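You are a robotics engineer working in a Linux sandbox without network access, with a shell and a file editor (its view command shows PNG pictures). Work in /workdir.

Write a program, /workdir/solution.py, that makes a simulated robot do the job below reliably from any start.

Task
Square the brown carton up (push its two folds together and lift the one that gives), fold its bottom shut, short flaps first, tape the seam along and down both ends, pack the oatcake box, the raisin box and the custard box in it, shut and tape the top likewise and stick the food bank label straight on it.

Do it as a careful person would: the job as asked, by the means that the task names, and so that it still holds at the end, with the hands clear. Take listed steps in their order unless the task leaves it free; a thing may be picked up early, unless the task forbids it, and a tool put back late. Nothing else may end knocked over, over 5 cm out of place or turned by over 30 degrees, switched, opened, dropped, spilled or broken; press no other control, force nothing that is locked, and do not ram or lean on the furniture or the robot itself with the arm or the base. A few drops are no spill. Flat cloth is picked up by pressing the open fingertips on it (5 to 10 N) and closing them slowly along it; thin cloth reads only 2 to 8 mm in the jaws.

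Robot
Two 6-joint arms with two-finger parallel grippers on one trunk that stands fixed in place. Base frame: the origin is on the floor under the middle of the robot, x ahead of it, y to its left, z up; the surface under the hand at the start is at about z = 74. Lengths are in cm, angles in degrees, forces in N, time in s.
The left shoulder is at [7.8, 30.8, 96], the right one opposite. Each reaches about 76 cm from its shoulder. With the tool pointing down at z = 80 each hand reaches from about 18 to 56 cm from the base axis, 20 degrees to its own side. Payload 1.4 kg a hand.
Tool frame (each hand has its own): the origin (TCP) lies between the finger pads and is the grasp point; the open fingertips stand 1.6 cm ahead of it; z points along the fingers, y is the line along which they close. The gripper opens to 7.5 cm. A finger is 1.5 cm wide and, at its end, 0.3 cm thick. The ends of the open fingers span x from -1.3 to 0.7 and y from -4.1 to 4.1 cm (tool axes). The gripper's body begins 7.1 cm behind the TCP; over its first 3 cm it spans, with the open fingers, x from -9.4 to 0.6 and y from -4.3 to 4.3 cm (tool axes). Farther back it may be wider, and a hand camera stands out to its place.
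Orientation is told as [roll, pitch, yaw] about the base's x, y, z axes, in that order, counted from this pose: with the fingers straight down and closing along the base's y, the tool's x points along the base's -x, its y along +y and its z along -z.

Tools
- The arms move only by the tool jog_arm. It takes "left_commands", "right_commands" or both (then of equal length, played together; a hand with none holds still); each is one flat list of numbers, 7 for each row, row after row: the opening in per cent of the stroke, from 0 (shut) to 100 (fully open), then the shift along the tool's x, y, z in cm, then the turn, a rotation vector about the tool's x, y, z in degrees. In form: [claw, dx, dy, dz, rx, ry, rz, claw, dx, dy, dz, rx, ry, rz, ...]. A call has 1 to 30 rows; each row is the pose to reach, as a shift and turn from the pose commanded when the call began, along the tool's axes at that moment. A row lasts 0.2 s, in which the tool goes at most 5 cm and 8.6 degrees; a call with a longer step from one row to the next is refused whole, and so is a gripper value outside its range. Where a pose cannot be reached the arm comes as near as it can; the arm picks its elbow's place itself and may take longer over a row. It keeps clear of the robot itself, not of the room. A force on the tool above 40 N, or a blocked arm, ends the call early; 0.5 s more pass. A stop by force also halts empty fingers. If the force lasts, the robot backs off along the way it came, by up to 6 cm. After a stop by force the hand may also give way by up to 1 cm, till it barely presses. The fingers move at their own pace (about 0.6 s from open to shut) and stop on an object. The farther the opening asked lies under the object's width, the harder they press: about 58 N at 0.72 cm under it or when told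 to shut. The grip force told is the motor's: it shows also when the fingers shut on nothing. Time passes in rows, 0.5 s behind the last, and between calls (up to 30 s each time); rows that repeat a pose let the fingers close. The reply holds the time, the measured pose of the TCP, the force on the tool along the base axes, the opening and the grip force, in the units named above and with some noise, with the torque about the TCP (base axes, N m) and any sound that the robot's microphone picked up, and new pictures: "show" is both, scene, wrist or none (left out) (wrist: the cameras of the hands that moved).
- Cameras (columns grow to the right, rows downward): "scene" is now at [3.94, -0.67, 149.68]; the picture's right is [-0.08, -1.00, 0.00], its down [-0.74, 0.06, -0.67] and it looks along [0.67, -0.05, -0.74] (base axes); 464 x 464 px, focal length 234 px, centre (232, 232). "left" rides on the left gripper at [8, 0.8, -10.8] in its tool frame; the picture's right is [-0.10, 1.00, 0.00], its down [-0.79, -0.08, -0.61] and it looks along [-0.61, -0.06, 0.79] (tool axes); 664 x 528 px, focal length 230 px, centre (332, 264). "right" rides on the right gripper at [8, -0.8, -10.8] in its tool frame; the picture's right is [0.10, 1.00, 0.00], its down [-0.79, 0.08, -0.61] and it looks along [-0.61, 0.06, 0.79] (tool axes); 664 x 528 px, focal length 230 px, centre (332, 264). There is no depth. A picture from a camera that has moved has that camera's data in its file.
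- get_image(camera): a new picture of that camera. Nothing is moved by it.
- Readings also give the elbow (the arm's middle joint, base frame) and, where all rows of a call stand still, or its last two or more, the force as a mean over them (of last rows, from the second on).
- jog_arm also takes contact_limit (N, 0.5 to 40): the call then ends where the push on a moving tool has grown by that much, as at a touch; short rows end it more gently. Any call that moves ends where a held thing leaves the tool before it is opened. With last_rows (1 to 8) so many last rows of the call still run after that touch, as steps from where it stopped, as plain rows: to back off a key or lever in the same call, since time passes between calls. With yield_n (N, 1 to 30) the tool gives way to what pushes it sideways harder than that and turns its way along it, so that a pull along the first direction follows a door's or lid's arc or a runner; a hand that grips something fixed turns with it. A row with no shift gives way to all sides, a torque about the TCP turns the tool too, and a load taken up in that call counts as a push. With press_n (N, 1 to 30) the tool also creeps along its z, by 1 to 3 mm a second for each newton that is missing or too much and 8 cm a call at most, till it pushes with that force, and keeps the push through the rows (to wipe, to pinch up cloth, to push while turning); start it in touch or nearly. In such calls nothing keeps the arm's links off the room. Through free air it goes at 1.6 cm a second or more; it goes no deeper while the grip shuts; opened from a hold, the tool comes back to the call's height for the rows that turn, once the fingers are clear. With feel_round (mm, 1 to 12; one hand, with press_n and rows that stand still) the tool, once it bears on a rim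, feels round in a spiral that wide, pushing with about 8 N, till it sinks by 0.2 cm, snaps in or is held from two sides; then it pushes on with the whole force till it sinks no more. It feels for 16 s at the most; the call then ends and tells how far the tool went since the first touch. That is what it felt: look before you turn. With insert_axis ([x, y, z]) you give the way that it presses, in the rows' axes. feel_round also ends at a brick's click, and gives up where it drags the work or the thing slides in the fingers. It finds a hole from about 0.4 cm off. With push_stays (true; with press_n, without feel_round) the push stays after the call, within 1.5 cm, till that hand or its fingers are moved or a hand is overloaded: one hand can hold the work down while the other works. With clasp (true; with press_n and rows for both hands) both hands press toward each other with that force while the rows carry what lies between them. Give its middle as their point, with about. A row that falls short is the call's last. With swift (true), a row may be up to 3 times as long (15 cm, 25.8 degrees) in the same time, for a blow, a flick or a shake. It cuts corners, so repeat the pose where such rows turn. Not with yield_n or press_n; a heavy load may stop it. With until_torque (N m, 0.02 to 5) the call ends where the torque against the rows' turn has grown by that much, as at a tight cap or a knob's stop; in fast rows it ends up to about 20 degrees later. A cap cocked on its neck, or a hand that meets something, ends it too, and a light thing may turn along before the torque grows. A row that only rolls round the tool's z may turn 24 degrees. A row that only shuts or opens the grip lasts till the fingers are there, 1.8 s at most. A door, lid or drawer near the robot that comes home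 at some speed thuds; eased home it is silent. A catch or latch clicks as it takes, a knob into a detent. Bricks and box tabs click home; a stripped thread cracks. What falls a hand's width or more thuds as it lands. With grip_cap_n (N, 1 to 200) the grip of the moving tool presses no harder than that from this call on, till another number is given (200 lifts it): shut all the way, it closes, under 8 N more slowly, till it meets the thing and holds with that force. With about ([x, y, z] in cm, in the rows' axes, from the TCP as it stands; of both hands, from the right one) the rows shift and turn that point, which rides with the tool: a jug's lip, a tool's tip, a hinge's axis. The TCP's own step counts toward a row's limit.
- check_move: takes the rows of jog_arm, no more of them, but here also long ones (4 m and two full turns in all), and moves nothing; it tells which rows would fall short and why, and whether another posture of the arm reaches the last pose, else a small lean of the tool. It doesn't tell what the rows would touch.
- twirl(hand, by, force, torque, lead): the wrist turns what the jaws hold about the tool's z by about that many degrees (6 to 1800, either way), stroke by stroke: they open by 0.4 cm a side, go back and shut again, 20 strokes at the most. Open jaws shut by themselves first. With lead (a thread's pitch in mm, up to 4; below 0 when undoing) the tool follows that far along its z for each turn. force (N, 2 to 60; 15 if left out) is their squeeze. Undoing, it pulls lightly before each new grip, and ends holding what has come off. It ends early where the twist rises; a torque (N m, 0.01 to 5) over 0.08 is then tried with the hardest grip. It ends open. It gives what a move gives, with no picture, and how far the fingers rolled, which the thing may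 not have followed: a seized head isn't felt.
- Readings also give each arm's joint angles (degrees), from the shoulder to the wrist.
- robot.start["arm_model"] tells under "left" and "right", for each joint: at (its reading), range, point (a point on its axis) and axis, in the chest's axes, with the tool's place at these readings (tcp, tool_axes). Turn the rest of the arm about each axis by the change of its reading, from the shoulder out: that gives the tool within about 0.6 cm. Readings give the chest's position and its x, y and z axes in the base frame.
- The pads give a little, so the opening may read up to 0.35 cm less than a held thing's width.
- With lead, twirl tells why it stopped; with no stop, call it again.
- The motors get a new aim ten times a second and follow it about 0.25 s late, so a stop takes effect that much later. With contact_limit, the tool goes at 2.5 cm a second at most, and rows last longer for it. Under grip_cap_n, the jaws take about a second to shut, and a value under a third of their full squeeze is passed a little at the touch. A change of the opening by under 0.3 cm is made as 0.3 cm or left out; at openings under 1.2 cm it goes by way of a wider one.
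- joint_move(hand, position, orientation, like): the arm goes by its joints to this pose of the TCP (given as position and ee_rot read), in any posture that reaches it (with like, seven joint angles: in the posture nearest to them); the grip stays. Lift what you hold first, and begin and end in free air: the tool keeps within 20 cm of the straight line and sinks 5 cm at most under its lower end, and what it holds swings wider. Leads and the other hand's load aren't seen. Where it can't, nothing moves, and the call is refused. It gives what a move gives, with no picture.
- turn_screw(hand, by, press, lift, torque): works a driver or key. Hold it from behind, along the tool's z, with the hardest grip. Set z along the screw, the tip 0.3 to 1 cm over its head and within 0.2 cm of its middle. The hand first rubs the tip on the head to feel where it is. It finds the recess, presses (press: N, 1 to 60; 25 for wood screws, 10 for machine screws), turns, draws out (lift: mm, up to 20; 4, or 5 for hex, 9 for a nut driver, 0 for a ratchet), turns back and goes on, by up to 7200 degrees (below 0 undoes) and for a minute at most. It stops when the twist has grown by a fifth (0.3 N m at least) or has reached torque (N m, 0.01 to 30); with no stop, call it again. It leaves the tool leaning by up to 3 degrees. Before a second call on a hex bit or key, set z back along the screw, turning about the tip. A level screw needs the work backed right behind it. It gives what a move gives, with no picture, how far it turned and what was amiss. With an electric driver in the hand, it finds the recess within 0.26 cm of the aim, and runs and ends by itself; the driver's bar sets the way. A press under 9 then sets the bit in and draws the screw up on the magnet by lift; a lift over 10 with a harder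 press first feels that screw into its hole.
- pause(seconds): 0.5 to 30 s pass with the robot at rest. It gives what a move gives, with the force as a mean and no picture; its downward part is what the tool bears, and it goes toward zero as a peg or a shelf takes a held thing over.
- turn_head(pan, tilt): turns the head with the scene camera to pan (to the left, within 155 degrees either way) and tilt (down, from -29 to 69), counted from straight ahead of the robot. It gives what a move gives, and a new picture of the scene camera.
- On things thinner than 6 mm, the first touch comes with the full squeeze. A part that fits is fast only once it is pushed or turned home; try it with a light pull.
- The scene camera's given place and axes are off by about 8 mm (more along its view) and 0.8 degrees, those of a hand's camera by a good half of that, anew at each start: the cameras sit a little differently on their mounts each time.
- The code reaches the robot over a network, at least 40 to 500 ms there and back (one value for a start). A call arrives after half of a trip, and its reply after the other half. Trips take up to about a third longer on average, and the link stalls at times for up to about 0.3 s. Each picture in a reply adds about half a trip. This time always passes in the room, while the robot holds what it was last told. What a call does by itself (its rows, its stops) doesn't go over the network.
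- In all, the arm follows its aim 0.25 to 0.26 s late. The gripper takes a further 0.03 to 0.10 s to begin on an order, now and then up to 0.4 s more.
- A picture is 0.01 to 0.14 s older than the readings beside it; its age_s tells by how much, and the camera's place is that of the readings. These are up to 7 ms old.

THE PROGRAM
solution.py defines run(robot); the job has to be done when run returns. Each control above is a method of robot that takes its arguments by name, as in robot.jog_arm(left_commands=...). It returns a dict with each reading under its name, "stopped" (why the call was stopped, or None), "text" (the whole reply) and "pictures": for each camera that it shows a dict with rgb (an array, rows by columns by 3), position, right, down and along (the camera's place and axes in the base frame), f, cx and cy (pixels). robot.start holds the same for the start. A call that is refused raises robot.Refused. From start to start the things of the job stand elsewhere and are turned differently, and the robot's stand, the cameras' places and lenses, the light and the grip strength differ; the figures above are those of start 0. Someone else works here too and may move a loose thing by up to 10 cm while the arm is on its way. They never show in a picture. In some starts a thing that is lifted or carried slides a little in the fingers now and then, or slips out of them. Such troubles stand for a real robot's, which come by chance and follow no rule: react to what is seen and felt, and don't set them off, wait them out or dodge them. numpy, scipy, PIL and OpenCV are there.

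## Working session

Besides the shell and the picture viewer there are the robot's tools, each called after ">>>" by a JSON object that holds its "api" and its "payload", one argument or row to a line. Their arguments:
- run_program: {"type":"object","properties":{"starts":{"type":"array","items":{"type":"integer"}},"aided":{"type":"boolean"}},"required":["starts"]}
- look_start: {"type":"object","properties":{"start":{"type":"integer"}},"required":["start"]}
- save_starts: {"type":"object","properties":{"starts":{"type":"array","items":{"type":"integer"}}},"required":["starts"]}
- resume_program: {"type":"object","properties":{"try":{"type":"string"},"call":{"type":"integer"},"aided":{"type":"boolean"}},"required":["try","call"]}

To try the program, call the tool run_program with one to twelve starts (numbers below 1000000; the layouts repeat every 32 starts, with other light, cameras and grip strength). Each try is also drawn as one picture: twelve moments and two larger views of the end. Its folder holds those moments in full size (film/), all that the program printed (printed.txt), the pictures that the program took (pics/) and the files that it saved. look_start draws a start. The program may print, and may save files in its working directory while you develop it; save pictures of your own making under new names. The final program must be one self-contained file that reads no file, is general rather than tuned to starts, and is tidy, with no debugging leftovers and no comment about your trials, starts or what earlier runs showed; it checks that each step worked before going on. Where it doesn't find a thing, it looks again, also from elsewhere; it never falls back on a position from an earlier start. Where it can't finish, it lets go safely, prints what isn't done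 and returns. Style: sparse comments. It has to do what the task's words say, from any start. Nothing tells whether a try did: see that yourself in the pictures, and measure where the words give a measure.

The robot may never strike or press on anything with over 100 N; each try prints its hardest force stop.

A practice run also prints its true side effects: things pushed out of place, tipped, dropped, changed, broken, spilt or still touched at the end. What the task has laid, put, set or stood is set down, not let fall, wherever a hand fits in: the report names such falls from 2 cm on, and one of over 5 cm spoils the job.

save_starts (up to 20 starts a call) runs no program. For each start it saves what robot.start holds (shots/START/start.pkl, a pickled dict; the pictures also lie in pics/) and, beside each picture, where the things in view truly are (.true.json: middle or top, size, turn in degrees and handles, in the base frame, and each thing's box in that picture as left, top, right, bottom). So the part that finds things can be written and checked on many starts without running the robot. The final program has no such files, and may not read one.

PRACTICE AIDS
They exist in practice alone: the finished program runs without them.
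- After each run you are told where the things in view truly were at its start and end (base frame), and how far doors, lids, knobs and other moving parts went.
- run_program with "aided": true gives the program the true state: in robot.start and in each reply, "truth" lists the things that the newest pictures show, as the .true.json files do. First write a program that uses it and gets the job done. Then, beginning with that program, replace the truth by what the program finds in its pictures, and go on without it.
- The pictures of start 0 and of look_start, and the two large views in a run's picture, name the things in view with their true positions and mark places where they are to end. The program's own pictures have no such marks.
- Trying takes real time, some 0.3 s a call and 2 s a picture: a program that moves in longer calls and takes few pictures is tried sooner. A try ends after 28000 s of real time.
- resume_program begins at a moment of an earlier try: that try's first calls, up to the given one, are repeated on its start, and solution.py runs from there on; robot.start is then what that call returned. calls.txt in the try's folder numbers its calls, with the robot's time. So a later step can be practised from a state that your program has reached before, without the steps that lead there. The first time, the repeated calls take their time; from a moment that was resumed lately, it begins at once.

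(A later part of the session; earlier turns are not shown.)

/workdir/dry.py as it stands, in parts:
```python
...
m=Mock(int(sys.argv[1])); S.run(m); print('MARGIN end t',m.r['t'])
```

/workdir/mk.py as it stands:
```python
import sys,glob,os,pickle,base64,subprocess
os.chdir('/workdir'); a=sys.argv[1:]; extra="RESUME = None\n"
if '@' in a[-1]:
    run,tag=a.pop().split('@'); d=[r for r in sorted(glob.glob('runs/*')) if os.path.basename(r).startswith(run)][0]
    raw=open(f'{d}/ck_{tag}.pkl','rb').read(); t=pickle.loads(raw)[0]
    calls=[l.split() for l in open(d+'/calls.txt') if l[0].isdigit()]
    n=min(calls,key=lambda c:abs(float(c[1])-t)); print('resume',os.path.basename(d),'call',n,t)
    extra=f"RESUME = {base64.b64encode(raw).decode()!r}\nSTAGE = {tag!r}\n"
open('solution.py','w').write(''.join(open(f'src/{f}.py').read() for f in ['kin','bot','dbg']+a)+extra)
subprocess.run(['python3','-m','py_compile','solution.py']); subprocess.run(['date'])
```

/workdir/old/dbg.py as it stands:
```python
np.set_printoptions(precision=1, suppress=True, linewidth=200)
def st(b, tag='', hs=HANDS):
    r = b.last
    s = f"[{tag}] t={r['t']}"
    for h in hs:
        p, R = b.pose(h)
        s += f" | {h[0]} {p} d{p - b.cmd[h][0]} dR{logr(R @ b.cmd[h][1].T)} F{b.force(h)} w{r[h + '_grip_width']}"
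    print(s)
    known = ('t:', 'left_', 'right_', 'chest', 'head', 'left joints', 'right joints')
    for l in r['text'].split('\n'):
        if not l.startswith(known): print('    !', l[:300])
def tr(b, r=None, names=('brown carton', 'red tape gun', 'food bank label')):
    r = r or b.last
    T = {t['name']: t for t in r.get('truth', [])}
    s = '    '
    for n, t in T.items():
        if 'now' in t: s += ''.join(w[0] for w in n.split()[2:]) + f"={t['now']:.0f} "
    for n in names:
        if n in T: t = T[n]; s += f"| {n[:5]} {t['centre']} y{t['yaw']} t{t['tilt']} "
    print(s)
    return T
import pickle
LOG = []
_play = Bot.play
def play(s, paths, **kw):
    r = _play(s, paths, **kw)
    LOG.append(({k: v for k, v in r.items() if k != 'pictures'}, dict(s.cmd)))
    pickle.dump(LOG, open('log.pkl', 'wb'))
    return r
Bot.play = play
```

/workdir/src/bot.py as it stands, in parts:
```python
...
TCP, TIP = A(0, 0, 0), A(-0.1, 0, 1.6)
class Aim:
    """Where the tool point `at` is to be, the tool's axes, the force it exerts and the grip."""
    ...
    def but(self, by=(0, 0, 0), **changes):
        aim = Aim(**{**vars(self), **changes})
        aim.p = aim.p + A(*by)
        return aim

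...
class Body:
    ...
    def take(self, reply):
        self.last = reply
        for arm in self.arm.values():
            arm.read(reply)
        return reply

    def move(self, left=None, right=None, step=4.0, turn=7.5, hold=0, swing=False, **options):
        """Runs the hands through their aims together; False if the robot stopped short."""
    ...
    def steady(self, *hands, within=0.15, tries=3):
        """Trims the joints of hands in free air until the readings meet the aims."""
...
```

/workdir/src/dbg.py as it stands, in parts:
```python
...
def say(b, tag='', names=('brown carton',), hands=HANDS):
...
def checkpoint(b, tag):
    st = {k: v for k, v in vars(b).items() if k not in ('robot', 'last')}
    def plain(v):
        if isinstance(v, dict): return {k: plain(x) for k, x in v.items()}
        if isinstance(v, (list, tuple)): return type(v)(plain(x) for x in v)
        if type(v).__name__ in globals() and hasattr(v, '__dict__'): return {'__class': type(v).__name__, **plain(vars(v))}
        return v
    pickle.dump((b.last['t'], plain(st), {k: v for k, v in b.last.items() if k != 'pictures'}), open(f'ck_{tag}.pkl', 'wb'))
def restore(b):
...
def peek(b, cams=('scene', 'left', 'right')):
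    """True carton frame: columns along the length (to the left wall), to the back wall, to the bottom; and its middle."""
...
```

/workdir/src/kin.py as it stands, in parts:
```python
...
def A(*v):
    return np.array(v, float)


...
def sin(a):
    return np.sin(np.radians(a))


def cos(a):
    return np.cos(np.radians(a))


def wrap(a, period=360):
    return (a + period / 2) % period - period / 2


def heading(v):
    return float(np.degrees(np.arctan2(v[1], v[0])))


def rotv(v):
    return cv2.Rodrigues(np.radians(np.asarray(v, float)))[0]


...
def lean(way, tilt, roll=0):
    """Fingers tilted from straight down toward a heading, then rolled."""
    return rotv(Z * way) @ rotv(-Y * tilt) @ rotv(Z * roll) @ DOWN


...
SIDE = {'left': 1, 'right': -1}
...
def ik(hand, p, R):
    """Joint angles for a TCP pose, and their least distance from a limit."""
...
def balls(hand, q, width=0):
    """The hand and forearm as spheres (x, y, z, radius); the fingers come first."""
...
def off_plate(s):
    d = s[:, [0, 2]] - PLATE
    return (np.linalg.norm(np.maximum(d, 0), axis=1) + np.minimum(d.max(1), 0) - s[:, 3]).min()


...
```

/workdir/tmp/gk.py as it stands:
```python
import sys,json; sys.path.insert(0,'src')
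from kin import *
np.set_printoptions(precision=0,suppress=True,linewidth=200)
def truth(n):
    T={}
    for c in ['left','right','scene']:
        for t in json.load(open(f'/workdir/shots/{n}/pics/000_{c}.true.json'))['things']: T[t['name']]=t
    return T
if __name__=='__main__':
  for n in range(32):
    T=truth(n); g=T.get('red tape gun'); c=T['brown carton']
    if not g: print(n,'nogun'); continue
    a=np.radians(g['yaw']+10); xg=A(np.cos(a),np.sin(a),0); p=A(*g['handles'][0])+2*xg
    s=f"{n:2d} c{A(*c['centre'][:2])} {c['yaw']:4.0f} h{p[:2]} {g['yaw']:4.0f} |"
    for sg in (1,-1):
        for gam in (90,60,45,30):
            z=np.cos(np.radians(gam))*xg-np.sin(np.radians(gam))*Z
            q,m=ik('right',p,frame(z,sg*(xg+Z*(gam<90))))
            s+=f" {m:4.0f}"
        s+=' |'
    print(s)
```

View /workdir/runs/041_start27/film.png

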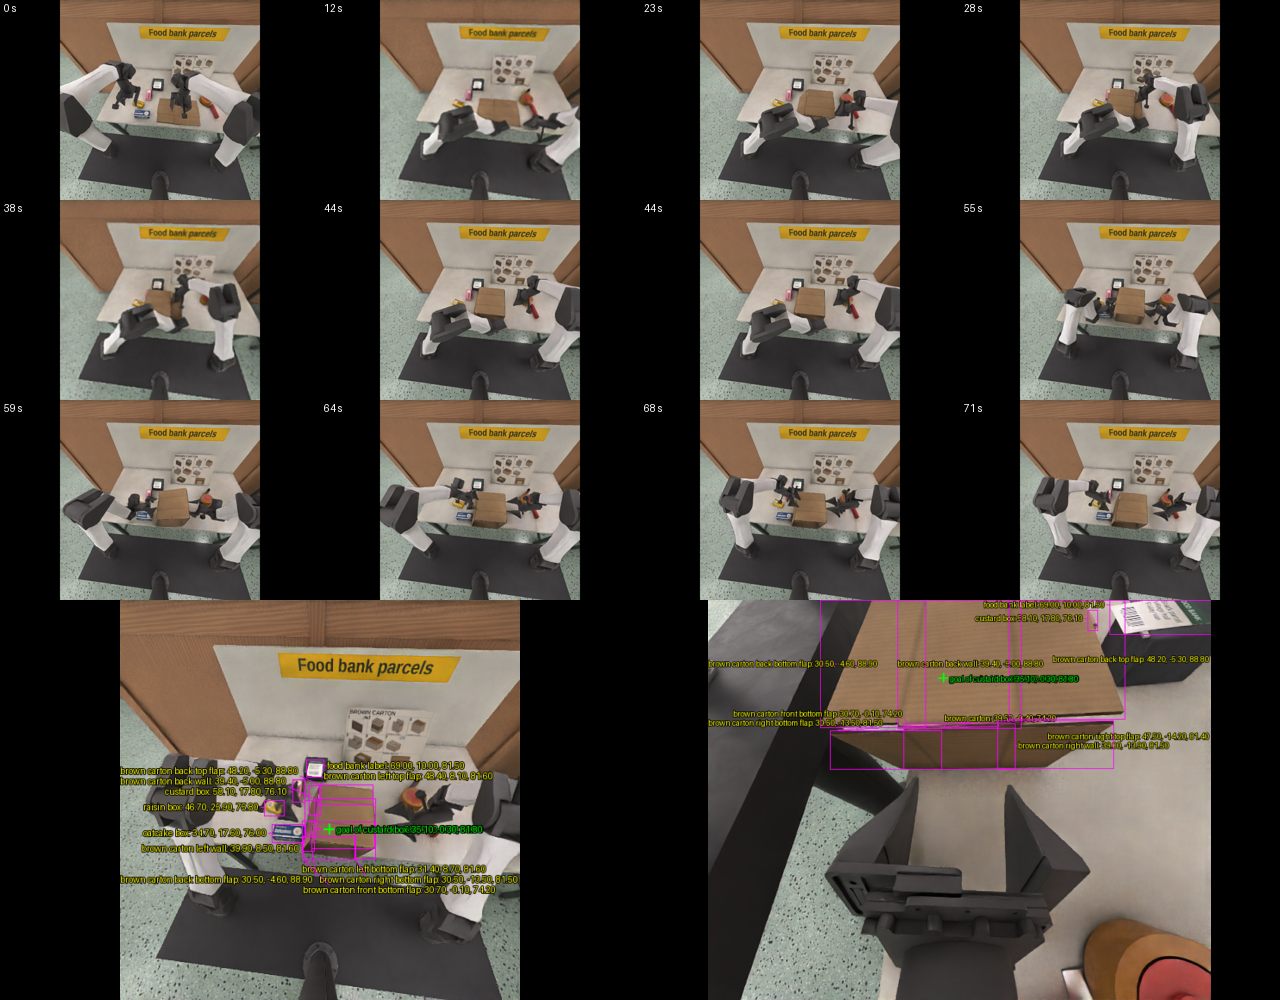

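```bash
cd /workdir && cat tmp/lay2.py | head -30; python3 tmp/lay2.py | head -40; cat src/gunlib.py; cat dry.py
```

```text
import sys; sys.path.insert(0,'tmp')
from gk import *
np.set_printoptions(precision=0)
def rect(c,yaw,L,W):
    u=A(cos(yaw),sin(yaw)); v=A(-u[1],u[0]); c=A(*c[:2])
    return np.array([c+u*L/2*a+v*W/2*b for a,b in((1,1),(1,-1),(-1,-1),(-1,1))])
for n in range(32):
    T=truth(n); l=T.get('food bank label'); c=T.get('brown carton'); g=T.get('red tape gun')
    s=f"{n:2d} c{A(*c['centre'][:2])} {c['yaw']:4.0f}" if c else f'{n:2d} ?'
    if l: r=rect(l['centre'],l['yaw'],7.6,11.4); s+=f" label{A(*l['centre'][:2])} {l['yaw']:4.0f} front {r[:,0].min():.1f} y {r[:,1].min():.0f}..{r[:,1].max():.0f}"
    if g: s+=f" gun h{A(*g['handles'][0][:2])} {g['yaw']:3.0f}"
    s+=' '+' '.join(f"{A(*T[k]['centre'][:2],T[k]['yaw'])}" for k in('oatcake box','raisin box','custard box') if k in T)
    print(s)
 0 c[ 48. -18.]  -92 label[76. -3.]  -64 front 69.4 y -9..3 [40. 10. 91.] [54. 11. 98.] [ 52.  -1. 171.]
 1 c[ 52. -22.]  -90 label[ 74. -10.]  -90 front 68.3 y -14..-6 [ 40.   3. 114.] [ 51.   0. -94.] [ 62.  -1. -52.]
 2 c[ 37. -12.]  -90 label[59.  0.]  -90 front 53.3 y -4..4 gun h[ 34. -53.]  10 [ 26.   6. -99.] [37.  6. 72.] [  48.   11. -106.]
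 3 c[47. -8.]  -90 label[69.  5.]  -90 front 63.3 y 1..9 gun h[ 44. -48.]  10 [34. 17. 64.] [48. 17. 84.] [  59.   16. -134.]
 4 c[ 41. -18.]  -84 label[ 70. -11.]  -64 front 63.4 y -17..-5 [  40.   10. -120.] [51.  5. 99.] [ 63.   7. -34.]
 5 c[47. -7.]  -93 label[61. 10.] -124 front 54.2 y 4..17 [ 38.  20. -72.] [ 48.  13. -81.] [  51.   29. -107.]
 6 c[47. -2.]  -90 label[69. 10.]  -90 front 63.3 y 6..14 gun h[ 44. -43.]  10 [ 35.  26. -80.] [46. 18.  4.] [54. 30. -5.]
 7 c[44. -7.]  -69 label[72. 13.]  -94 front 65.8 y 9..17 [ 40.  14. -96.] [ 50.  12. -80.] [ 57.  26. -90.]
 8 c[38. -4.]  -60 label[61.  8.]  -76 front 54.5 y 3..13 gun h[ 34. -41.]  11 [ 31.  27. -86.] [  40.   18. -109.] [ 52.  27. 120.]
 9 c[ 46. -17.]  -54 label[67.  3.]  -73 front 60.1 y -2..9 gun h[ 45. -57.]  24 [ 30.  14. -58.] [ 45.  18. -12.] [53.  5. 50.]
10 c[41. -7.]  -90 label[64.  5.]  -90 front 58.3 y 1..9 gun h[ 40. -48.]  10 [32. 23. 75.] [ 49.  12. -51.] [63. 17.  4.]
11 c[ 46. -15.]  -91 label[70.  0.] -110 front 63.8 y -6..6 [  36.   20. -100.] [49.  7. 25.] [ 48.  21. -47.]
12 c[ 42. -18.]  -90 label[64. -5.]  -90 front 58.3 y -9..-1 gun h[ 40. -58.]  10 [ 31.   6. -97.] [ 39.   7. -88.] [  49.    8. -112.]
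13 c[ 42. -18.]  -90 label[64. -5.]  -90 front 58.3 y -9..-1 gun h[ 40. -58.]  10 [  29.   12. -104.] [ 41.   5. -94.] [52.  9. 53.]
14 c[ 42. -18.]  -90 label[64. -5.]  -90 front 58.3 y -9..-1 gun h[ 40. -58.]  10 [ 30.  14. -99.] [29.  2. -4.] [ 58.   8. 157.]
15 c[49. -5.]  -80 label[77. 13.] -120 front 69.9 y 7..19 [42. 23. 94.] [  56.   14. -126.] [  60.   26. -169.]
16 ? label[70. -2.]  -93 front 64.5 y -6..3 [ 44.  20. -78.] [  47.    8. -179.] [ 62.  21. 148.]
17 c[ 33. -13.]  -89 label[54. -8.]  -88 front 48.6 y -12..-4 [  26.    7. -102.] [ 38.   6. -94.] [ 54.  11. 171.]
18 c[ 39. -16.]  -97 label[60.  6.]  -56 front 52.7 y 0..13 gun h[ 34. -59.]  25 [27. 14. 83.] [ 38.   6. -98.] [ 47.   7. -91.]
19 c[36. -8.]  -59 label[68.  7.]  -65 front 61.1 y 1..12 gun h[ 40. -51.]  30 [ 30.  16. -30.] [ 42.  22. -84.] [ 54.  17. -84.]
20 c[45. -2.]  -70 label[63.  5.]  -59 front 56.5 y -1..11 gun h[ 40. -42.]  -8 [ 32.  18. -85.] [ 48.  26. -84.] [63. 21.  7.]
21 c[45. -4.]  -64 label[71. 16.] -119 front 64.4 y 10..22 gun h[ 44. -48.]  14 [40. 24. 80.] [  50.   17. -104.] [ 59.  22. -95.]
22 c[ 48. -13.]  -80 label[60.  8.]  -98 front 54.1 y 3..12 gun h[ 40. -52.]   3 [ 31.   8. -90.] [ 40.  11. -74.] [ 50.  16. 100.]
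23 c[ 42. -16.]  -97 label[68. -3.]  -98 front 61.7 y -7..2 [ 31.  14. -79.] [42. 14. 64.] [  54.    6. -113.]
24 c[ 45. -11.]  -92 label[65.  6.]  -73 front 58.2 y 1..11 gun h[ 41. -54.]  20 [ 40.  21. 104.] [ 52.  24. -35.] [50. 10. 95.]
25 c[34. -6.]  -88 label[57.  0.]  -92 front 51.5 y -4..4 gun h[ 34. -47.]  25 [ 25.  31. -91.] [ 32.  17. 126.] [  49.   24. -117.]
26 c[ 53. -19.]  -93 label[ 71. -15.]  -88 front 65.6 y -19..-11 [  40.   10. -100.] [50.  4. 97.] [ 62.  11. 155.]
27 c[44. -4.]  -91 label[69. 10.]  -90 front 63.3 y 6..14 gun h[ 44. -43.]  10 [ 36.  20. -87.] [47. 26. 72.] [58. 18.  4.]
28 c[ 38. -12.]  -71 label[67.  8.] -102 front 60.4 y 3..13 [ 29.  20. -75.] [40. 16. 70.] [ 53.  12. -89.]
29 c[45. -2.]  -99 label[66. 21.] -111 front 59.7 y 15..26 gun h[ 38. -48.]  28 [31. 19. 97.] [ 42.  18. -70.] [ 53.  26. 123.]
30 c[ 52. -12.]  -90 label[74.  0.]  -90 front 68.3 y -4..4 [  40.   19. -124.] [  53.    8. -132.] [68. 13. 50.]
31 c[ 48. -24.]  -79 label[ 70. -15.]  -87 front 64.2 y -19..-11 [ 45.  -2. -84.] [58. 14. 69.] [ 56.  -3. 168.]
TIP = 1.6
def tip(h, p, R, f=(0, 0, 0), c=0, dy=0):
    return (*loaded(h, A(*p) - TIP * R[:, 2] - dy * R[:, 1], R, A(*f), A(*p)), c)
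L = lambda p, R, f=(0, 0, 0), c=0, dy=0: tip('left', p, R, f, c, dy)
GAM = np.radians(60)
GT = frame(A(np.cos(GAM), 0, -np.sin(GAM)), A(1, 0, 1))
ROLLER = A(20.5, -7.3, 0)
def gun(p, lean, f=(0, 0, 0), w=4.5, yaw=0):
    G = rotv([0, 0, yaw]) @ rotv([-lean, 0, 0]) @ np.column_stack([-Z, -Y, -X])
    t = A(*p) - G @ ROLLER
    R = G @ GT
    t, R = loaded('right', t, R, A(0, 0, w), t + G @ A(8, 0, 0))
    return (*loaded('right', t, R, A(*f), A(*p)), 0)
def say(b, tag):
    p, R = b.pose('right')
    print(tag, p + R @ GT.T @ ROLLER, b.force('right'), b.last['right_grip_width'], [l[:200] for l in b.last['text'].split('\n') if not l.startswith(('t:', 'left_', 'right_', 'chest', 'head', 'left joints', 'right joints'))], end=''); tr(b)
import sys,pickle,json,os,base64,importlib.util,numpy as np
os.chdir('/workdir/tmp')
spec=importlib.util.spec_from_file_location('sol','/workdir/solution.py'); S=importlib.util.module_from_spec(spec); spec.loader.exec_module(S)
class Mock:
    class Refused(Exception): pass
    def __init__(s,n):
        s.start=pickle.load(open(f'/workdir/shots/{n}/start.pkl','rb'))
        T={}
        for c in ['scene','left','right']:
            for t in json.load(open(f'/workdir/shots/{n}/pics/000_{c}.true.json'))['things']: T[t['name']]=t
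        s.start['truth']=list(T.values())
        s.r=dict(s.start)
        if S.RESUME:
            _,st,last=pickle.loads(base64.b64decode(S.RESUME)); s.start=dict(s.start,**last); s.r=dict(s.start)
            for h in S.HANDS: p,R=st['arm'][h]['sent']; s.r[h+'_position']=list(p); s.r[h+'_ee_rot']=list(S.to_rpy(R))
        s.r['text']='t: 0'
    def jog_arm(s,**k):
        s.r=dict(s.r); n=0
        for h in ('left','right'):
            rows=k.get(h+'_commands')
            if rows:
                a=np.array(rows).reshape(-1,7); n=len(a); p=np.array(s.r[h+'_position']); R=S.rpy(*s.r[h+'_ee_rot'])
                s.r[h+'_position']=list(p+R@a[-1,1:4]); s.r[h+'_ee_rot']=list(S.to_rpy(R@S.rotv(a[-1,4:])))
        s.r['t']=round(s.r['t']+n*.2+.7,1)
        return s.r
    def __getattr__(s,k): return lambda **kw: s.r
_cmd=S.Arm.command; worst={}; LAST={}
def cmd(s,aim):
    q,m=aim.joints(s.hand)
    if m<worst.get(s.hand,(3,))[0]: worst[s.hand]=(m,aim.p.round(1),q.round())
    c=S.off_plate(S.balls(s.hand,q))
    if c<worst.get('plate'+s.hand,(1,))[0]: worst['plate'+s.hand]=(c,aim.p.round(1),q.round())
    LAST[s.hand]=S.balls(s.hand,q,(aim.grip or 0)*.075)
    if len(LAST)==2:
        c=S.apart(*LAST.values())
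        if c<worst.get('apart',(2.5,))[0]: worst['apart']=(c,aim.p.round(1),q.round())
    return _cmd(s,aim)
S.Arm.command=cmd
_p=S._play
def p2(s,rows,**k):
    for h,w in worst.items(): print('MARGIN',h,round(w[0],1),w[1],w[2],'t',s.last['t'])
    worst.clear(); return _p(s,rows,**k)
S._play=p2
m=Mock(int(sys.argv[1])); S.run(m); print('MARGIN end t',m.r['t'])
```

```bash
cd /workdir && cat > tmp/flip2.py <<'E'
import sys; sys.path.insert(0,'src')
from kin import *
np.set_printoptions(precision=0,suppress=True,linewidth=200)
def pose(h,xp,yc,phi,pitch,a,sg,depth=2):
    d=A(cos(phi),0,-sin(phi)); n=A(sin(phi),0,cos(phi))
    p=A(xp,yc,74)+(-25.2+depth)*d+15.2*n
    dt=A(cos(pitch),0,-sin(pitch)); nt=A(sin(pitch),0,cos(pitch))
    z=dt*cos(a)-SIDE[h]*Y*sin(a); y=sg*nt
    return p,np.column_stack([np.cross(y,z),y,z])
for h in ('right','left'):
  for ex,cx in ((26,33),(32,38),(38,44)):
    for yc in (-6,):
      for a in (0,20,35):
        for sg in (1,-1):
          out=[]
          for p0 in (10,20,30,40,50):
            p,R=pose(h,ex+25.2,yc,0,p0,a,sg); q,m=ik(h,p,R); out.append(min(m,10*(off_plate(balls(h,q,5))-1)))
          o2=[]
          for phi in (45,60,75,90):
            xp=np.interp(phi,[0,90],[ex+25.2,cx-7.5]); p,R=pose(h,xp,yc,phi,phi,a,sg); q,m=ik(h,p,R); o2.append(m)
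          if max(out)>0 and min(o2[:3])>0: print(h,ex,cx,yc,a,sg,A(*out),A(*o2),q)
E
python3 tmp/flip2.py
```

```text
right 26 33 -6 0 -1 [ 3. 20. 28. 38. 45.] [43. 28. 13. -3.] [ 39.  44.  45.  91.  90. -51.]
right 26 33 -6 20 1 [-26.  -1.   0.  -5.  -7.] [0. 1. 2. 5.] [ 22.  21.  88.  64.  72. 113.]
right 26 33 -6 20 -1 [-3.  9. 20. 26. 32.] [52. 46. 32. 17.] [ 33.  29.  69.  71.  73. -55.]
right 26 33 -6 35 1 [-40. -10.  -1.   3.   1.] [7. 6. 6. 7.] [ 17.  18.  98.  52.  57. 111.]
right 26 33 -6 35 -1 [-16.   5.   8.  14.  20.] [42. 58. 44. 30.] [ 28.  21.  83.  58.  59. -57.]
right 32 38 -6 0 -1 [12. 29. 37. 46. 55.] [ 48.  28.   8. -41.] [ 36.  62.  14. 104.  90. -54.]
right 32 38 -6 20 1 [-15.   7.   8.   3.   1.] [6. 5. 6. 7.] [ 20.  32.  71.  70.  71. 111.]
right 32 38 -6 20 -1 [ 3. 19. 24. 30. 38.] [58. 47. 28.  8.] [ 30.  43.  47.  80.  73. -59.]
right 32 38 -6 35 1 [-20.   3.  10.   9.   7.] [11.  9.  9. 10.] [ 15.  29.  83.  58.  56. 108.]
right 32 38 -6 35 -1 [-11.  11.  15.  21.  27.] [48. 58. 40. 23.] [ 25.  33.  65.  65.  59. -61.]
right 38 44 -6 0 1 [ 8.  8.  2. -3. -5.] [  0.   1.   2. -53.] [ 23.  62.  14. 104.  90. 113.]
right 38 44 -6 20 1 [-4. 17. 12.  8.  6.] [10.  8.  9.  4.] [ 17.  51.  39.  84.  71. 108.]
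right 38 44 -6 20 -1 [ 7. 27. 32. 38. 46.] [ 56.  44.  19. -48.] [ 26.  62.  14.  95.  72. -62.]
right 38 44 -6 35 1 [-6. 13. 16. 13. 10.] [13. 12. 11. 12.] [ 13.  45.  57.  69.  56. 106.]
right 38 44 -6 35 -1 [-3. 19. 24. 30. 37.] [52. 54. 33.  2.] [ 22.  58.  21.  86.  58. -64.]
left 26 33 -6 20 1 [-3.  9. 25. 34. 44.] [59. 41. 23. -6.] [ 45.  61.  14.  91.  76. -43.]
left 26 33 -6 35 1 [-9.  8. 25. 33. 44.] [62. 59. 44. 30.] [ 41.  37.  60.  58.  64. -43.]
left 32 38 -6 20 1 [11. 41. 48. 56. 64.] [ 61.  39.  13. -59.] [ 41.  62.  14.  90.  75. -47.]
left 32 38 -6 35 1 [11. 30. 39. 44. 50.] [64. 57. 38. 15.] [ 37.  53.  31.  73.  63. -47.]
left 38 44 -6 35 1 [15. 32. 47. 52. 58.] [ 60.  52.  18. -67.] [ 33.  64.  14.  81.  61. -51.]
```

```bash
cd /workdir && cat > src/exp20.py <<'E'
def run(robot):
    b = Body(robot)
    restore(b)
    T = peek(b); t = T['brown carton back bottom flap']
    yaw0 = heading(t['axis']); yaw0 = wrap(yaw0 - 90, 180); W = rotv(Z * yaw0)
    print(t, yaw0)
    far = A(*t['pivot'][:2], 74) + W @ X * 17.7
    end = A(39 - 7.5, -6, 74)
    def P(phi, pitch=None, depth=2.5, grip=0, up=0.5, a=30):
        k = np.interp(phi, [20, 90], [0, 1]); W = rotv(Z * yaw0 * (1 - k))
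        pitch = max(phi, 20) if pitch is None else pitch
        d, n = A(cos(phi), 0, -sin(phi)), A(sin(phi), 0, cos(phi))
        p = far * (1 - k) + end * k + W @ ((depth - 25.2) * d + 15.3 * n - Y * 0) + Z * up
        z = A(cos(pitch), 0, -sin(pitch)) * cos(a) + Y * sin(a); y = -A(sin(pitch), 0, cos(pitch))
        return Aim(p, W @ np.column_stack([np.cross(y, z), y, z]), TCP, grip=grip)
    b.move(b.left.aim.but((-3, 14, 14)), b.right.aim.but((-3, -8, 8)))
    b.move(Aim((25, 40, 98), lean(0, 10)), P(0, depth=-4, grip=100).but((0, -12, 3)), swing=True); say(b, 'side')
    b.move(right=[P(0, depth=-4, grip=100, up=0), P(0, grip=100, up=0)], step=2, show='both'); say(b, 'in')
    b.move(right=[P(0, grip=40, up=0), P(10, grip=30), P(20, grip=20)], step=1.5, show='both'); say(b, 20)
    b.move(right=P(20), hold=4, grip_cap_n=20, show='both'); say(b, 'pinch'); print(b.right.width)
    for phi in (40, 60, 75, 90):
        b.move(right=[P(phi - 8), P(phi)], step=2, turn=3, show='scene'); say(b, phi)
    b.move(right=P(90, up=-0.2), step=1, show='scene'); say(b, 'down')
    b.move(right=P(90, up=-0.2, grip=50), hold=2); say(b, 'open')
    b.move(right=P(90, depth=-4, grip=50), step=1.5, show='scene'); say(b, 'off')
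    checkpoint(b, 'stand')
E
python3 mk.py exp20 041@square; python3 dry.py 27 | grep -E "MARGIN|UNREACH|Error"
```

```text
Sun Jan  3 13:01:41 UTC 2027
resume 041_start27 call ['17', '43.8', 's', 'jog_arm'] 43.8
UNREACHABLE right [ 28.1 -14.7  92.8] [ 61. -33. 180. -37. 120. -69.] -4.5
MARGIN right -4.5 [ 28.1 -14.7  92.8] [ 61. -33. 180. -37. 120. -69.] t 45.7
MARGIN right -2.6 [ 28.1 -13.   92.3] [ 64. -21. 178. -45. 123. -68.] t 51.0
UNREACHABLE right [ 46.8  -6.  103.7] [ 26.  53.  14.  99.  63. -61.] -17.8
MARGIN right -17.8 [ 46.8  -6.  103.7] [ 26.  53.  14.  99.  63. -61.] t 68.7
MARGIN end t 70.4
```

```bash
cd /workdir && sed -i 's/P(0, depth=-4, grip=100).but((0, -12, 3)), swing=True)/P(0, 50, depth=-3, grip=100).but((0, -14, 3)), swing=True)/; s/\[P(0, depth=-4, grip=100, up=0), P(0, grip=100, up=0)\]/[P(0, 35, depth=-3, grip=100, up=0), P(0, grip=100, up=0)]/; s/P(90, depth=-4, grip=50)/P(90, 70, depth=-2.5, grip=70)/' src/exp20.py && python3 mk.py exp20 041@square; python3 dry.py 27 | grep -E "MARGIN|UNREACH|Error"
```

```text
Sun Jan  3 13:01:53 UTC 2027
resume 041_start27 call ['17', '43.8', 's', 'jog_arm'] 43.8
MARGIN end t 68.8
```

>>> {"api": "resume_program", "payload": {
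  "try": "041_start27",
  "call": 17,
  "aided": true
}}

```text
start 27: the program ran to its end; ended at 70 s after 13 calls; force stops 0; side effects: none; picture: runs/042_start27/film.png
truly, at the start (base frame, cm): brown carton middle [43.8, -4.0, 74.2], turned -91.0 degrees; oatcake box middle [36.5, 20.0, 76.0], turned -87.0 degrees; brown carton inside top [39.3, -3.9, 81.8], turned -91.0 degrees; raisin box middle [46.7, 25.9, 75.8], turned 72.0 degrees; custard box middle [58.1, 17.8, 76.1], turned 4.0 degrees; food bank label middle [69.0, 10.0, 81.5], turned -90.0 degrees; brown carton front bottom flap middle [34.9, -3.8, 74.2], turned to 0.0 degrees (shut 90.0, open 0.0); brown carton left bottom flap middle [35.3, -0.3, 74.8], turned to 0.0 degrees (shut 90.0, open 0.0); brown carton back bottom flap middle [34.7, -18.8, 75.1], turned to 0.0 degrees (shut 90.0, open 0.0); brown carton left wall middle [43.8, -0.4, 74.8], turned to 2.0 degrees (shut 90.0, open 0.0); brown carton back wall middle [43.6, -18.9, 75.1], turned to 178.0 degrees (shut 90.0, open 0.0); brown carton front top flap middle [52.6, -4.1, 74.2], turned to 0.0 degrees (shut 90.0, open 0.0); brown carton left top flap middle [52.3, -0.5, 74.8], turned to 0.0 degrees (shut 90.0, open 0.0); brown carton back top flap middle [52.5, -19.1, 75.1], turned to 0.0 degrees (shut 90.0, open 0.0); red tape gun middle [53.4, -39.6, 76.9], turned 10.0 degrees
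truly, at the end (base frame, cm): brown carton middle [31.2, -4.8, 86.6], turned -93.0 degrees; oatcake box middle [36.5, 20.0, 76.0], turned -87.0 degrees; brown carton inside top [38.9, -5.1, 91.1], turned -93.0 degrees; raisin box middle [46.7, 25.9, 75.8], turned 72.0 degrees; custard box middle [58.1, 17.8, 76.1], turned 4.0 degrees; food bank label middle [69.0, 10.0, 81.5], turned -90.0 degrees; brown carton back bottom flap middle [46.6, -6.0, 95.5], turned to -0.2 degrees (shut 90.0, open 0.0); brown carton right bottom flap middle [38.4, -16.5, 95.1], turned to 1.4 degrees (shut 90.0, open 0.0); brown carton back wall middle [46.6, -6.0, 86.6], turned to 92.1 degrees (shut 90.0, open 0.0); brown carton left bottom flap middle [39.4, 5.8, 95.1], turned to 0.2 degrees (shut 90.0, open 0.0); brown carton front bottom flap middle [31.2, -4.8, 95.5], turned to 0.2 degrees (shut 90.0, open 0.0); brown carton right wall middle [38.4, -16.6, 86.6], turned to 87.9 degrees (shut 90.0, open 0.0); brown carton left wall middle [39.4, 5.8, 86.6], turned to 87.9 degrees (shut 90.0, open 0.0); brown carton back top flap middle [46.5, -6.0, 77.8], turned to 0.0 degrees (shut 90.0, open 0.0); brown carton right top flap middle [38.4, -16.6, 78.2], turned to -0.0 degrees (shut 90.0, open 0.0); brown carton left top flap middle [39.4, 5.8, 78.2], turned to -0.0 degrees (shut 90.0, open 0.0)
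truly, parts that move: brown carton front bottom flap turns from 90 (shut) to 0 (open) degrees: 0 at the start, -2.6 to 0.2 on the way, 0.2 at the end; brown carton left bottom flap turns from 90 (shut) to 0 (open) degrees: 0 at the start, 0 to 0.2 on the way, 0.2 at the end; brown carton back bottom flap turns from 90 (shut) to 0 (open) degrees: 0 at the start, -3.4 to 0 on the way, -0.2 at the end; brown carton left wall turns from 90 (shut) to 0 (open) degrees: 2 at the start, 2 to 135 on the way, 87.9 at the end; brown carton back wall turns from 90 (shut) to 0 (open) degrees: 178 at the start, 45 to 178 on the way, 92.1 at the end; brown carton front top flap turns from 90 (shut) to 0 (open) degrees: 0 at the start, 0 to 2.5 on the way, 2.4 at the end; brown carton left top flap turns from 90 (shut) to 0 (open) degrees: 0 at the start, 0 to 0 on the way, -0 at the end; brown carton back top flap turns from 90 (shut) to 0 (open) degrees: 0 at the start, 0 to 0 on the way, 0 at the end
{'name': 'brown carton back bottom flap', 'centre': [35.8, -3.1, 89.6], 'handles': [[32.7, -6.6, 89.7]], 'moves': 'turns', 'axis': [-0.04, -1.0, 0.0], 'pivot': [39.6, -3.2, 89.5], 'now': -1.3, 'shut_open': [90.0, 0.0]} -2.290610042638548
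[side] t50 L[25. 39.9 98. ] e[ 0. -0.1 0. ] F[ 0 -1 -1] R[ 29.1 -16.8 92.8] e[-0. 0. -0.] F[3 1 2] bbf=-1 bw=88 ftf=1 lw=92 rbf=1 rw=92
[in] t52 L[25. 39.9 98. ] e[ 0. -0.1 0. ] F[ 0 0 -1] R[34.7 -3. 89.2] e[ 0.1 0. -0.1] F[-2 0 4] bbf=-1 bw=88 ftf=1 lw=92 rbf=1 |brown [44.7, -3.9, 74.2] y-92 t0
[20] t56 L[25. 39.9 98. ] e[ 0. -0.1 0. ] F[ 1 -1 -1] R[41.1 -3.4 96. ] e[-0.1 -0.1 -0.6] F[ 2 3 -4] bbf=-1 bw=90 ftf=1 lw=90 rbf=1 |brown [45.5, -3.6, 77.8] y-94 t17
[pinch] t58 L[25. 39.9 98. ] e[ 0. -0.1 0. ] F[ 0 0 -2] R[41.1 -3.3 96.1] e[-0.1 -0.1 -0.5] F[0 0 0] bbf=-3 bw=90 ftf=2 lw=90 rbf=1 |brown [45.3, -3.5, 77.9] y-94 t18
0.3
[40] t60 L[25. 39.9 98. ] e[ 0. -0.1 0. ] F[ 0 -1 -2] R[ 42.3 -4.4 100.3] e[-0.1 -0.1 -0.5] F[-2 0 -1] bbf=-3 bw=91 ftf=2 lw=89 rbf=1 |brown [40.2, -3.7, 81.7] y-94 t38
[60] t62 L[25. 39.9 98. ] e[ 0. -0.1 0. ] F[ 1 -1 -2] R[ 44.3 -5.2 101.6] e[-0.2 -0. -0.2] F[-5 -4 -4] bbf=-3 bw=92 lw=88 rbf=1 rw=88 |brown [36.0, -4.0, 84.7] y-94 t58
[75] t64 L[25. 39.9 98. ] e[ 0. -0.1 0. ] F[ 0 0 -2] R[ 46.  -5.6 100.5] e[0.1 0. 0.1] F[-8 -2 -5] bbf=-3 bw=92 lw=88 rbf=1 rw=88 |brown [33.9, -4.2, 86.1] y-94 t72
[90] t66 L[25. 39.9 98. ] e[ 0. -0.1 0. ] F[ 0 -1 -2] R[46.8 -6. 97.3] e[-0. -0.  0.1] F[-9 -3 -3] bbf=-2 bw=92 lw=88 rbf=1 rw=88 |brown [31.2, -4.7, 86.9] y-93 t89
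[down] t67 L[25. 39.9 98. ] e[ 0. -0.1 0. ] F[ 0 -1 -2] R[47. -6. 96.9] e[0.2 0. 0.4] F[4 4 3] bw=92 lw=88 rbf=1 rw=88 |brown [31.3, -4.6, 86.8] y-93 t90
[open] t68 L[25. 39.9 98. ] e[ 0. -0.1 0. ] F[ 0 -1 -2] R[47. -6. 96.9] e[0.2 0. 0.4] F[4 1 2] bw=92 lw=88 rbf=1 rw=88 |brown [31.2, -4.8, 86.6] y-93 t90
[off] t70 L[25. 39.9 98. ] e[ 0. -0.1 0. ] F[ 0 0 -1] R[ 46.8 -6. 101.7] e[ 0.  0. -0.5] F[8 3 3] bw=92 lw=88 rbf=1 rw=88 |brown [31.2, -4.8, 86.6] y-93 t90
```

```bash
cd /workdir && ls runs/042_start27/pics | grep png | tr '\n' ' '; cat v.py; cat src/exp18.py
```

```text
025_scene.png 026_scene.png 030_right.png 030_scene.png 031_right.png 031_scene.png 032_right.png 032_scene.png 033_scene.png 034_scene.png 035_scene.png 036_scene.png 037_scene.png 039_scene.png import sys,glob,os; sys.path.insert(0,'/workdir/tmp')
from PIL import Image, ImageDraw
# usage: v.py run cols pic[:x0,y0,x1,y1[:scale]] ...   (run = number or 'L')
runs=sorted(glob.glob('/workdir/runs/*'))
ims=[]
def rd(a): return runs[-1] if a=='L' else [r for r in runs if os.path.basename(r).startswith(a)][0]
d=rd(sys.argv[1]); cols=int(sys.argv[2])
for a in sys.argv[3:]:
    p=a.split(':')
    for f in sorted(glob.glob(f'{d}/pics/{p[0]}*.png') or glob.glob(f'{d}/{p[0]}*.png')):
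        im=Image.open(f).convert('RGB')
        if len(p)>1 and p[1]: im=im.crop(tuple(map(int,p[1].split(','))))
        if len(p)>2: k=float(p[2]); im=im.resize((int(im.width*k),int(im.height*k)),Image.LANCZOS)
        ImageDraw.Draw(im).text((3,3),os.path.basename(f)[:-4],fill=(255,255,0)); ims.append(im)
w=max(i.width for i in ims);h=max(i.height for i in ims)
M=Image.new('RGB',(w*min(cols,len(ims)),h*((len(ims)+cols-1)//cols)))
for k,im in enumerate(ims): M.paste(im,((k%cols)*w,(k//cols)*h))
M.save('/workdir/tmp/m.png'); print(M.size)
CAM = {'left': A(8, 0.8, -10.8), 'right': A(8, -0.8, -10.8)}
def view(h, eye, target, off=16):
    d = unit(A(*target) - A(*eye)); best = None
    for a in range(0, 360, 10):
        R = frame(d, A(0.3, 0.1, 1) if abs(d[2]) < 0.9 else X) @ rotv([0, 0, a]) @ rotv([0, off, 0])
        p = A(*eye) - R @ CAM[h]
        q, m = ik(h, p, R)
        score = min(m, 15) - abs(q[5]) / 20 + min(0, p[2] - 84) * 5
        if best is None or score > best[0]: best = score, p, R
    return Aim(*best[1:], TCP)
def run(robot):
    b = Body(robot); out = []
    def shot(cam):
        r = robot.get_image(camera=cam); out.append((r['pictures'][cam], b.left.p, b.left.R, b.left.width, b.right.p, b.right.R))
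    b.move(Aim((40, 25, 88), lean(0, 0), TCP, grip=0), Aim((35, -40, 92), lean(0, 0), TCP), swing=True)
    b.take(robot.turn_head(pan=0, tilt=69)); shot('scene')
    b.move(right=view('right', (45, -8, 98), (42, 25, 98)), swing=True)
    for roll, grip in ((0, 0), (90, 0), (-90, 0), (-90, 100), (45, 100)):
        b.move(Aim((40, 25, 88), lean(0, 0, roll), TCP, grip=grip), swing=True, hold=3); shot('right')
    pickle.dump(out, open('views.pkl', 'wb'))
```

View /workdir/runs/042_start27/film.png

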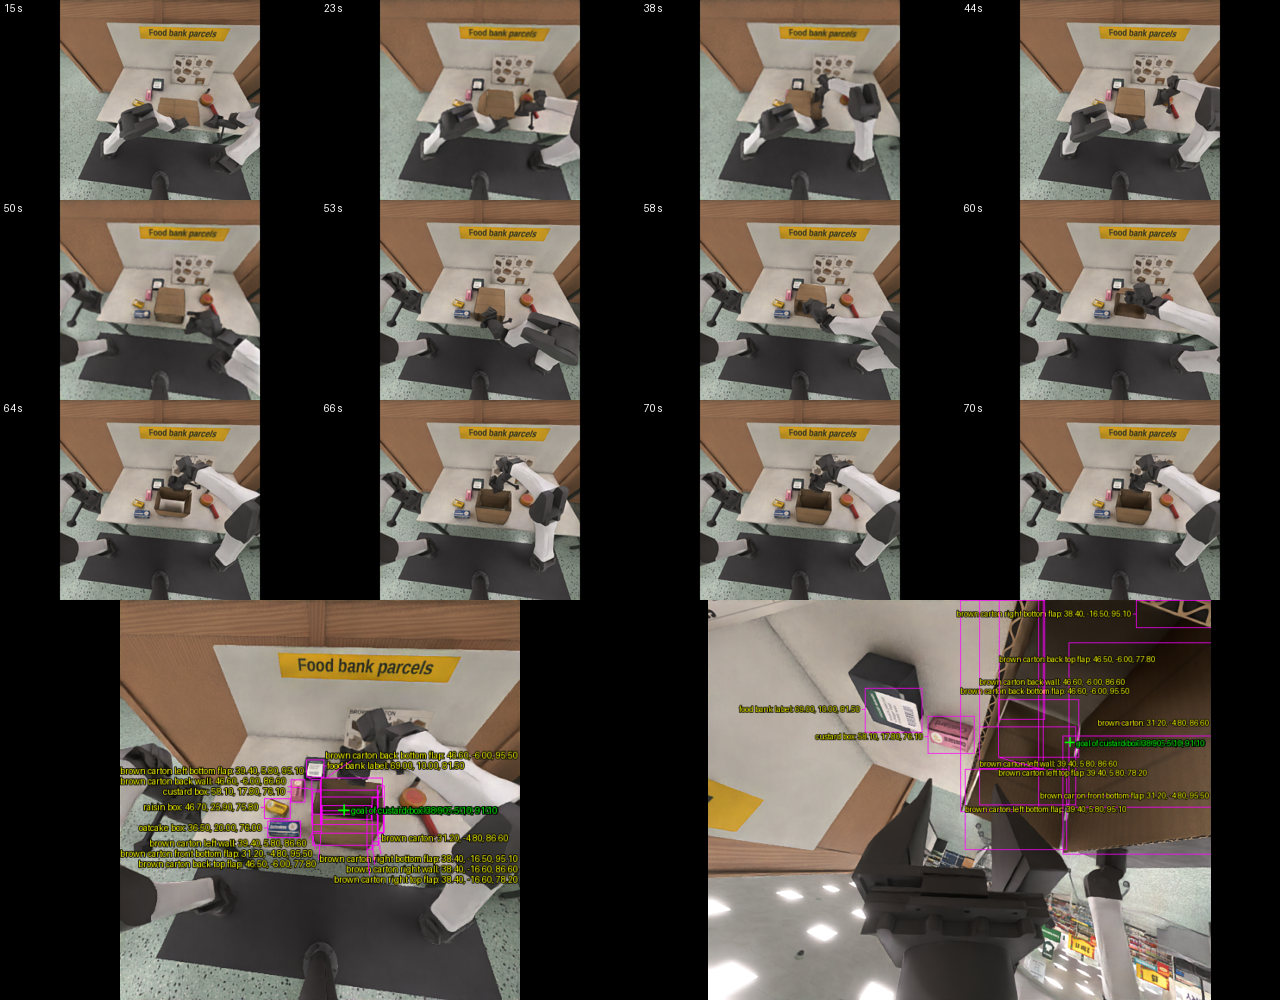

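```bash
cd /workdir && cat >> src/dbg.py <<'E'
def standing(b, end='bottom'):
    T = peek(b); p = {w: A(*T[f'brown carton {w} {end} flap']['pivot']) for w in ('front', 'back', 'left', 'right') if f'brown carton {w} {end} flap' in T}
    ax = [wrap(heading(T[f'brown carton {w} {end} flap']['axis']) - (90 if w in ('front', 'back') else 0), 180) for w in p]
    c = (p['front'] + p['back']) / 2 if 'front' in p and 'back' in p else (p['left'] + p['right']) / 2 + Z * 0.4
    print('carton', c, np.round(ax, 1))
    return c, rotv(Z * np.mean(ax))
E
cat > src/exp21.py <<'E'
def run(robot):
    b = Body(robot)
    restore(b)
    c, W = standing(b)
    def S(h, al, out=0, r=5.5):
        s = SIDE[h]; tilt = np.interp(al, [0, 90, 135], [50, 40, 25])
        n = A(0, s * cos(al), sin(al))
        p = A(0, s * (11.2 - r * sin(al)), -0.4 + r * cos(al)) + n * (0.3 + out)
        return Aim(c + W @ p, W @ lean(-s * 90, tilt), TIP + X * 0.5 * (al < 60), grip=0)
    both = lambda als, **k: ([S('left', a, **k) for a in als], [S('right', a, **k) for a in als])
    b.move(right=b.right.aim.but((-3, -14, 1)))
    b.move(*[[m.but(Z * 3) for m in w] for w in both([0], out=5)], swing=True)
    b.move(*both([0], out=1.5)); b.steady('left', 'right'); say(b, 'near')
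    for seq in ([0, 15, 30], [45, 60], [75, 90]):
        b.move(*both(seq), step=1); say(b, seq[-1])
    b.move(*both([80, 60, 40], out=1.5), step=1, show='scene'); say(b, 'back')
    b.move(*both([60, 75, 90, 105, 120, 135]), step=1, show='scene'); say(b, 135)
    b.move(*both([115, 90, 70], out=1.5), step=1, show='scene'); say(b, 'back')
    b.move(*both([90, 105, 120, 135]), step=1); b.take(robot.pause(seconds=5)); say(b, 135)
    b.move(*both([115, 90, 70], out=1.5), step=1, show='scene'); say(b, 'back')
    b.move(*both([50], out=4), step=2)
    for k in range(2):
        b.take(robot.pause(seconds=8)); peek(b, ['scene']); say(b, 'wait')
    checkpoint(b, 'short')
E
python3 mk.py exp21 042@stand; python3 dry.py 27 | grep -E "MARGIN|UNREACH|Error"
```

```text
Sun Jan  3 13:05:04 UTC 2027
resume 042_start27 call ['30', '69.8', 's', 'jog_arm'] 69.8
MARGIN end t 98.5
```

>>> {"api": "resume_program", "payload": {
  "try": "042_start27",
  "call": 30,
  "aided": true
}}

```text
start 27: the program ran to its end; ended at 120 s after 19 calls; force stops 0; side effects: none; picture: runs/043_start27/film.png
truly, at the start (base frame, cm): brown carton middle [43.8, -4.0, 74.2], turned -91.0 degrees; oatcake box middle [36.5, 20.0, 76.0], turned -87.0 degrees; brown carton inside top [39.3, -3.9, 81.8], turned -91.0 degrees; raisin box middle [46.7, 25.9, 75.8], turned 72.0 degrees; custard box middle [58.1, 17.8, 76.1], turned 4.0 degrees; food bank label middle [69.0, 10.0, 81.5], turned -90.0 degrees; brown carton front bottom flap middle [34.9, -3.8, 74.2], turned to 0.0 degrees (shut 90.0, open 0.0); brown carton left bottom flap middle [35.3, -0.3, 74.8], turned to 0.0 degrees (shut 90.0, open 0.0); brown carton back bottom flap middle [34.7, -18.8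, 75.1], turned to 0.0 degrees (shut 90.0, open 0.0); brown carton left wall middle [43.8, -0.4, 74.8], turned to 2.0 degrees (shut 90.0, open 0.0); brown carton back wall middle [43.6, -18.9, 75.1], turned to 178.0 degrees (shut 90.0, open 0.0); brown carton front top flap middle [52.6, -4.1, 74.2], turned to 0.0 degrees (shut 90.0, open 0.0); brown carton left top flap middle [52.3, -0.5, 74.8], turned to 0.0 degrees (shut 90.0, open 0.0); brown carton back top flap middle [52.5, -19.1, 75.1], turned to 0.0 degrees (shut 90.0, open 0.0); red tape gun middle [53.4, -39.6, 76.9], turned 10.0 degrees
truly, at the end (base frame, cm): brown carton middle [31.3, -4.9, 86.6], turned -93.0 degrees; oatcake box middle [36.5, 20.0, 76.0], turned -87.0 degrees; brown carton inside top [39.0, -5.2, 91.1], turned -93.0 degrees; raisin box middle [46.7, 25.9, 75.8], turned 72.0 degrees; custard box middle [58.1, 17.8, 76.1], turned 4.0 degrees; food bank label middle [69.0, 10.0, 81.5], turned -90.0 degrees; brown carton left bottom flap middle [39.2, 2.0, 92.5], turned to 72.7 degrees (shut 90.0, open 0.0); brown carton right bottom flap middle [38.8, -13.1, 92.4], turned to 73.2 degrees (shut 90.0, open 0.0); brown carton left wall middle [39.5, 5.6, 86.6], turned to 87.4 degrees (shut 90.0, open 0.0); brown carton right wall middle [38.5, -16.7, 86.6], turned to 87.4 degrees (shut 90.0, open 0.0); brown carton front bottom flap middle [31.3, -4.9, 95.5], turned to -0.0 degrees (shut 90.0, open 0.0); brown carton back bottom flap middle [46.6, -6.2, 95.5], turned to -0.2 degrees (shut 90.0, open 0.0); brown carton back wall middle [46.6, -6.2, 86.6], turned to 92.6 degrees (shut 90.0, open 0.0); brown carton right top flap middle [38.5, -16.7, 78.2], turned to -0.0 degrees (shut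 90.0, open 0.0); brown carton front top flap middle [31.3, -4.9, 77.8], turned to 0.2 degrees (shut 90.0, open 0.0); brown carton back top flap middle [46.5, -6.2, 77.8], turned to 1.4 degrees (shut 90.0, open 0.0)
truly, parts that move: brown carton front bottom flap turns from 90 (shut) to 0 (open) degrees: 0 at the start, -0.1 to 0.2 on the way, -0 at the end; brown carton left bottom flap turns from 90 (shut) to 0 (open) degrees: 0 at the start, 0 to 122.7 on the way, 72.7 at the end; brown carton back bottom flap turns from 90 (shut) to 0 (open) degrees: 0 at the start, -3.4 to 0 on the way, -0.2 at the end; brown carton left wall turns from 90 (shut) to 0 (open) degrees: 2 at the start, 2 to 91.5 on the way, 87.4 at the end; brown carton back wall turns from 90 (shut) to 0 (open) degrees: 178 at the start, 88.5 to 178 on the way, 92.6 at the end; brown carton front top flap turns from 90 (shut) to 0 (open) degrees: 0 at the start, -0.3 to 2.5 on the way, 0.2 at the end; brown carton left top flap turns from 90 (shut) to 0 (open) degrees: 0 at the start, 0 to 0 on the way, -0 at the end; brown carton back top flap turns from 90 (shut) to 0 (open) degrees: 0 at the start, 0 to 2 on the way, 1.4 at the end
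carton [38.9 -5.4 91.7] [-2.9 -2.9 -4.6 -4.6]
[near] t77 L[39.8 7.6 96.8] e[ 0.1 0.1 -0. ] F[0 1 1] R[ 38.1 -18.4 96.8] e[0.1 0. 0. ] F[-1 -1 -3] bw=92 ftf=2 lw=88 rbf=1 rw=88 |brown [31.2, -4.8, 86.6] y-93 t90
[30] t79 L[40.2 4.9 96. ] e[ 0.7 1.6 -0.3] F[-4 7 0] R[ 38.4 -15.5 95.8] e[ 0.1 -1.4 -0.5] F[-2 -5 2] bw=92 lbf=15 lw=88 rbf=17 rw=88 |brown [31.2, -4.8, 86.6] y-93 t90
[60] t80 L[40.  2.3 94.9] e[0.7 1.1 0.6] F[0 4 4] R[ 38.7 -12.8 94.6] e[ 0.2 -0.8 0.3] F[-1 -3 2] bw=92 lbf=43 lw=88 rbf=46 rw=88 |brown [31.2, -4.8, 86.6] y-93 t90
[90] t82 L[40.  0.9 92.7] e[0.7 0.7 1.1] F[1 3 7] R[ 38.8 -11.6 92.4] e[ 0.3 -0.5 0.8] F[ 0 -4 5] btf=1 bw=92 lbf=81 lw=88 rbf=80 rw=88 |brown [31.3, -4.8, 86.6] y-93 t90
[back] t84 L[39.5 3.7 96.3] e[ 0.  0. -0.3] F[ 0 -1 -1] R[ 38.2 -14.4 96.4] e[-0.1 -0. -0.3] F[ 0 1 -5] bw=93 ftf=1 lbf=40 lw=87 rbf=39 rw=87 |brown [31.2, -4.8, 86.6] y-93 t90
[135] t88 L[39.9 0.2 89.1] e[ 0.6 -1.5 1.5] F[-3 0 1] R[ 39.2 -11.3 88.7] e[0.8 1.2 1.1] F[-1 0 2] btf=2 bw=93 lbf=121 lw=87 rbf=122 rw=87 |brown [31.4, -4.9, 86.6] y-93 t90
[back] t90 L[39.4 1.3 94.5] e[ 0.1 0.1 -0.4] F[ 0 -1 -2] R[ 38.3 -12.1 94.5] e[-0.2 -0.1 -0.4] F[-1 1 -4] bw=93 lbf=63 lw=87 rbf=63 rw=87 |brown [31.3, -4.8, 86.6] y-93 t90
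[135] t98 L[40.  0.3 89.1] e[ 0.6 -1.4 1.5] F[-4 1 1] R[ 39. -11.4 88.6] e[0.6 1.1 1. ] F[-2 0 2] btf=1 bw=93 lbf=123 lw=87 rbf=124 rw=87 |brown [31.3, -4.9, 86.6] y-93 t90
[back] t101 L[39.4 1.3 94.4] e[ 0.  0. -0.4] F[ 3 -3 -1] R[ 38.4 -12.  94.6] e[-0.  0. -0.2] F[ 0 1 -2] bw=93 lbf=73 lw=87 rbf=73 rw=87 |brown [31.3, -4.9, 86.6] y-93 t90
[wait] t111 L[39.6 4.3 97.8] e[ 0.1 0. -0.4] F[ 0 -2 -1] R[ 38.2 -15.1 97.9] e[-0. -0. -0.3] F[ 0 0 -3] btf=1 bw=93 lbf=73 lw=87 rbf=73 rw=87 |brown [31.3, -4.9, 86.6] y-93 t90
[wait] t119 L[39.6 4.3 97.8] e[ 0.1 0. -0.4] F[ 0 -2 -2] R[ 38.2 -15.1 97.9] e[-0. -0. -0.2] F[-1 2 -1] btf=1 bw=93 lbf=73 lw=87 rbf=73 rw=87 |brown [31.3, -4.9, 86.6] y-93 t90
```

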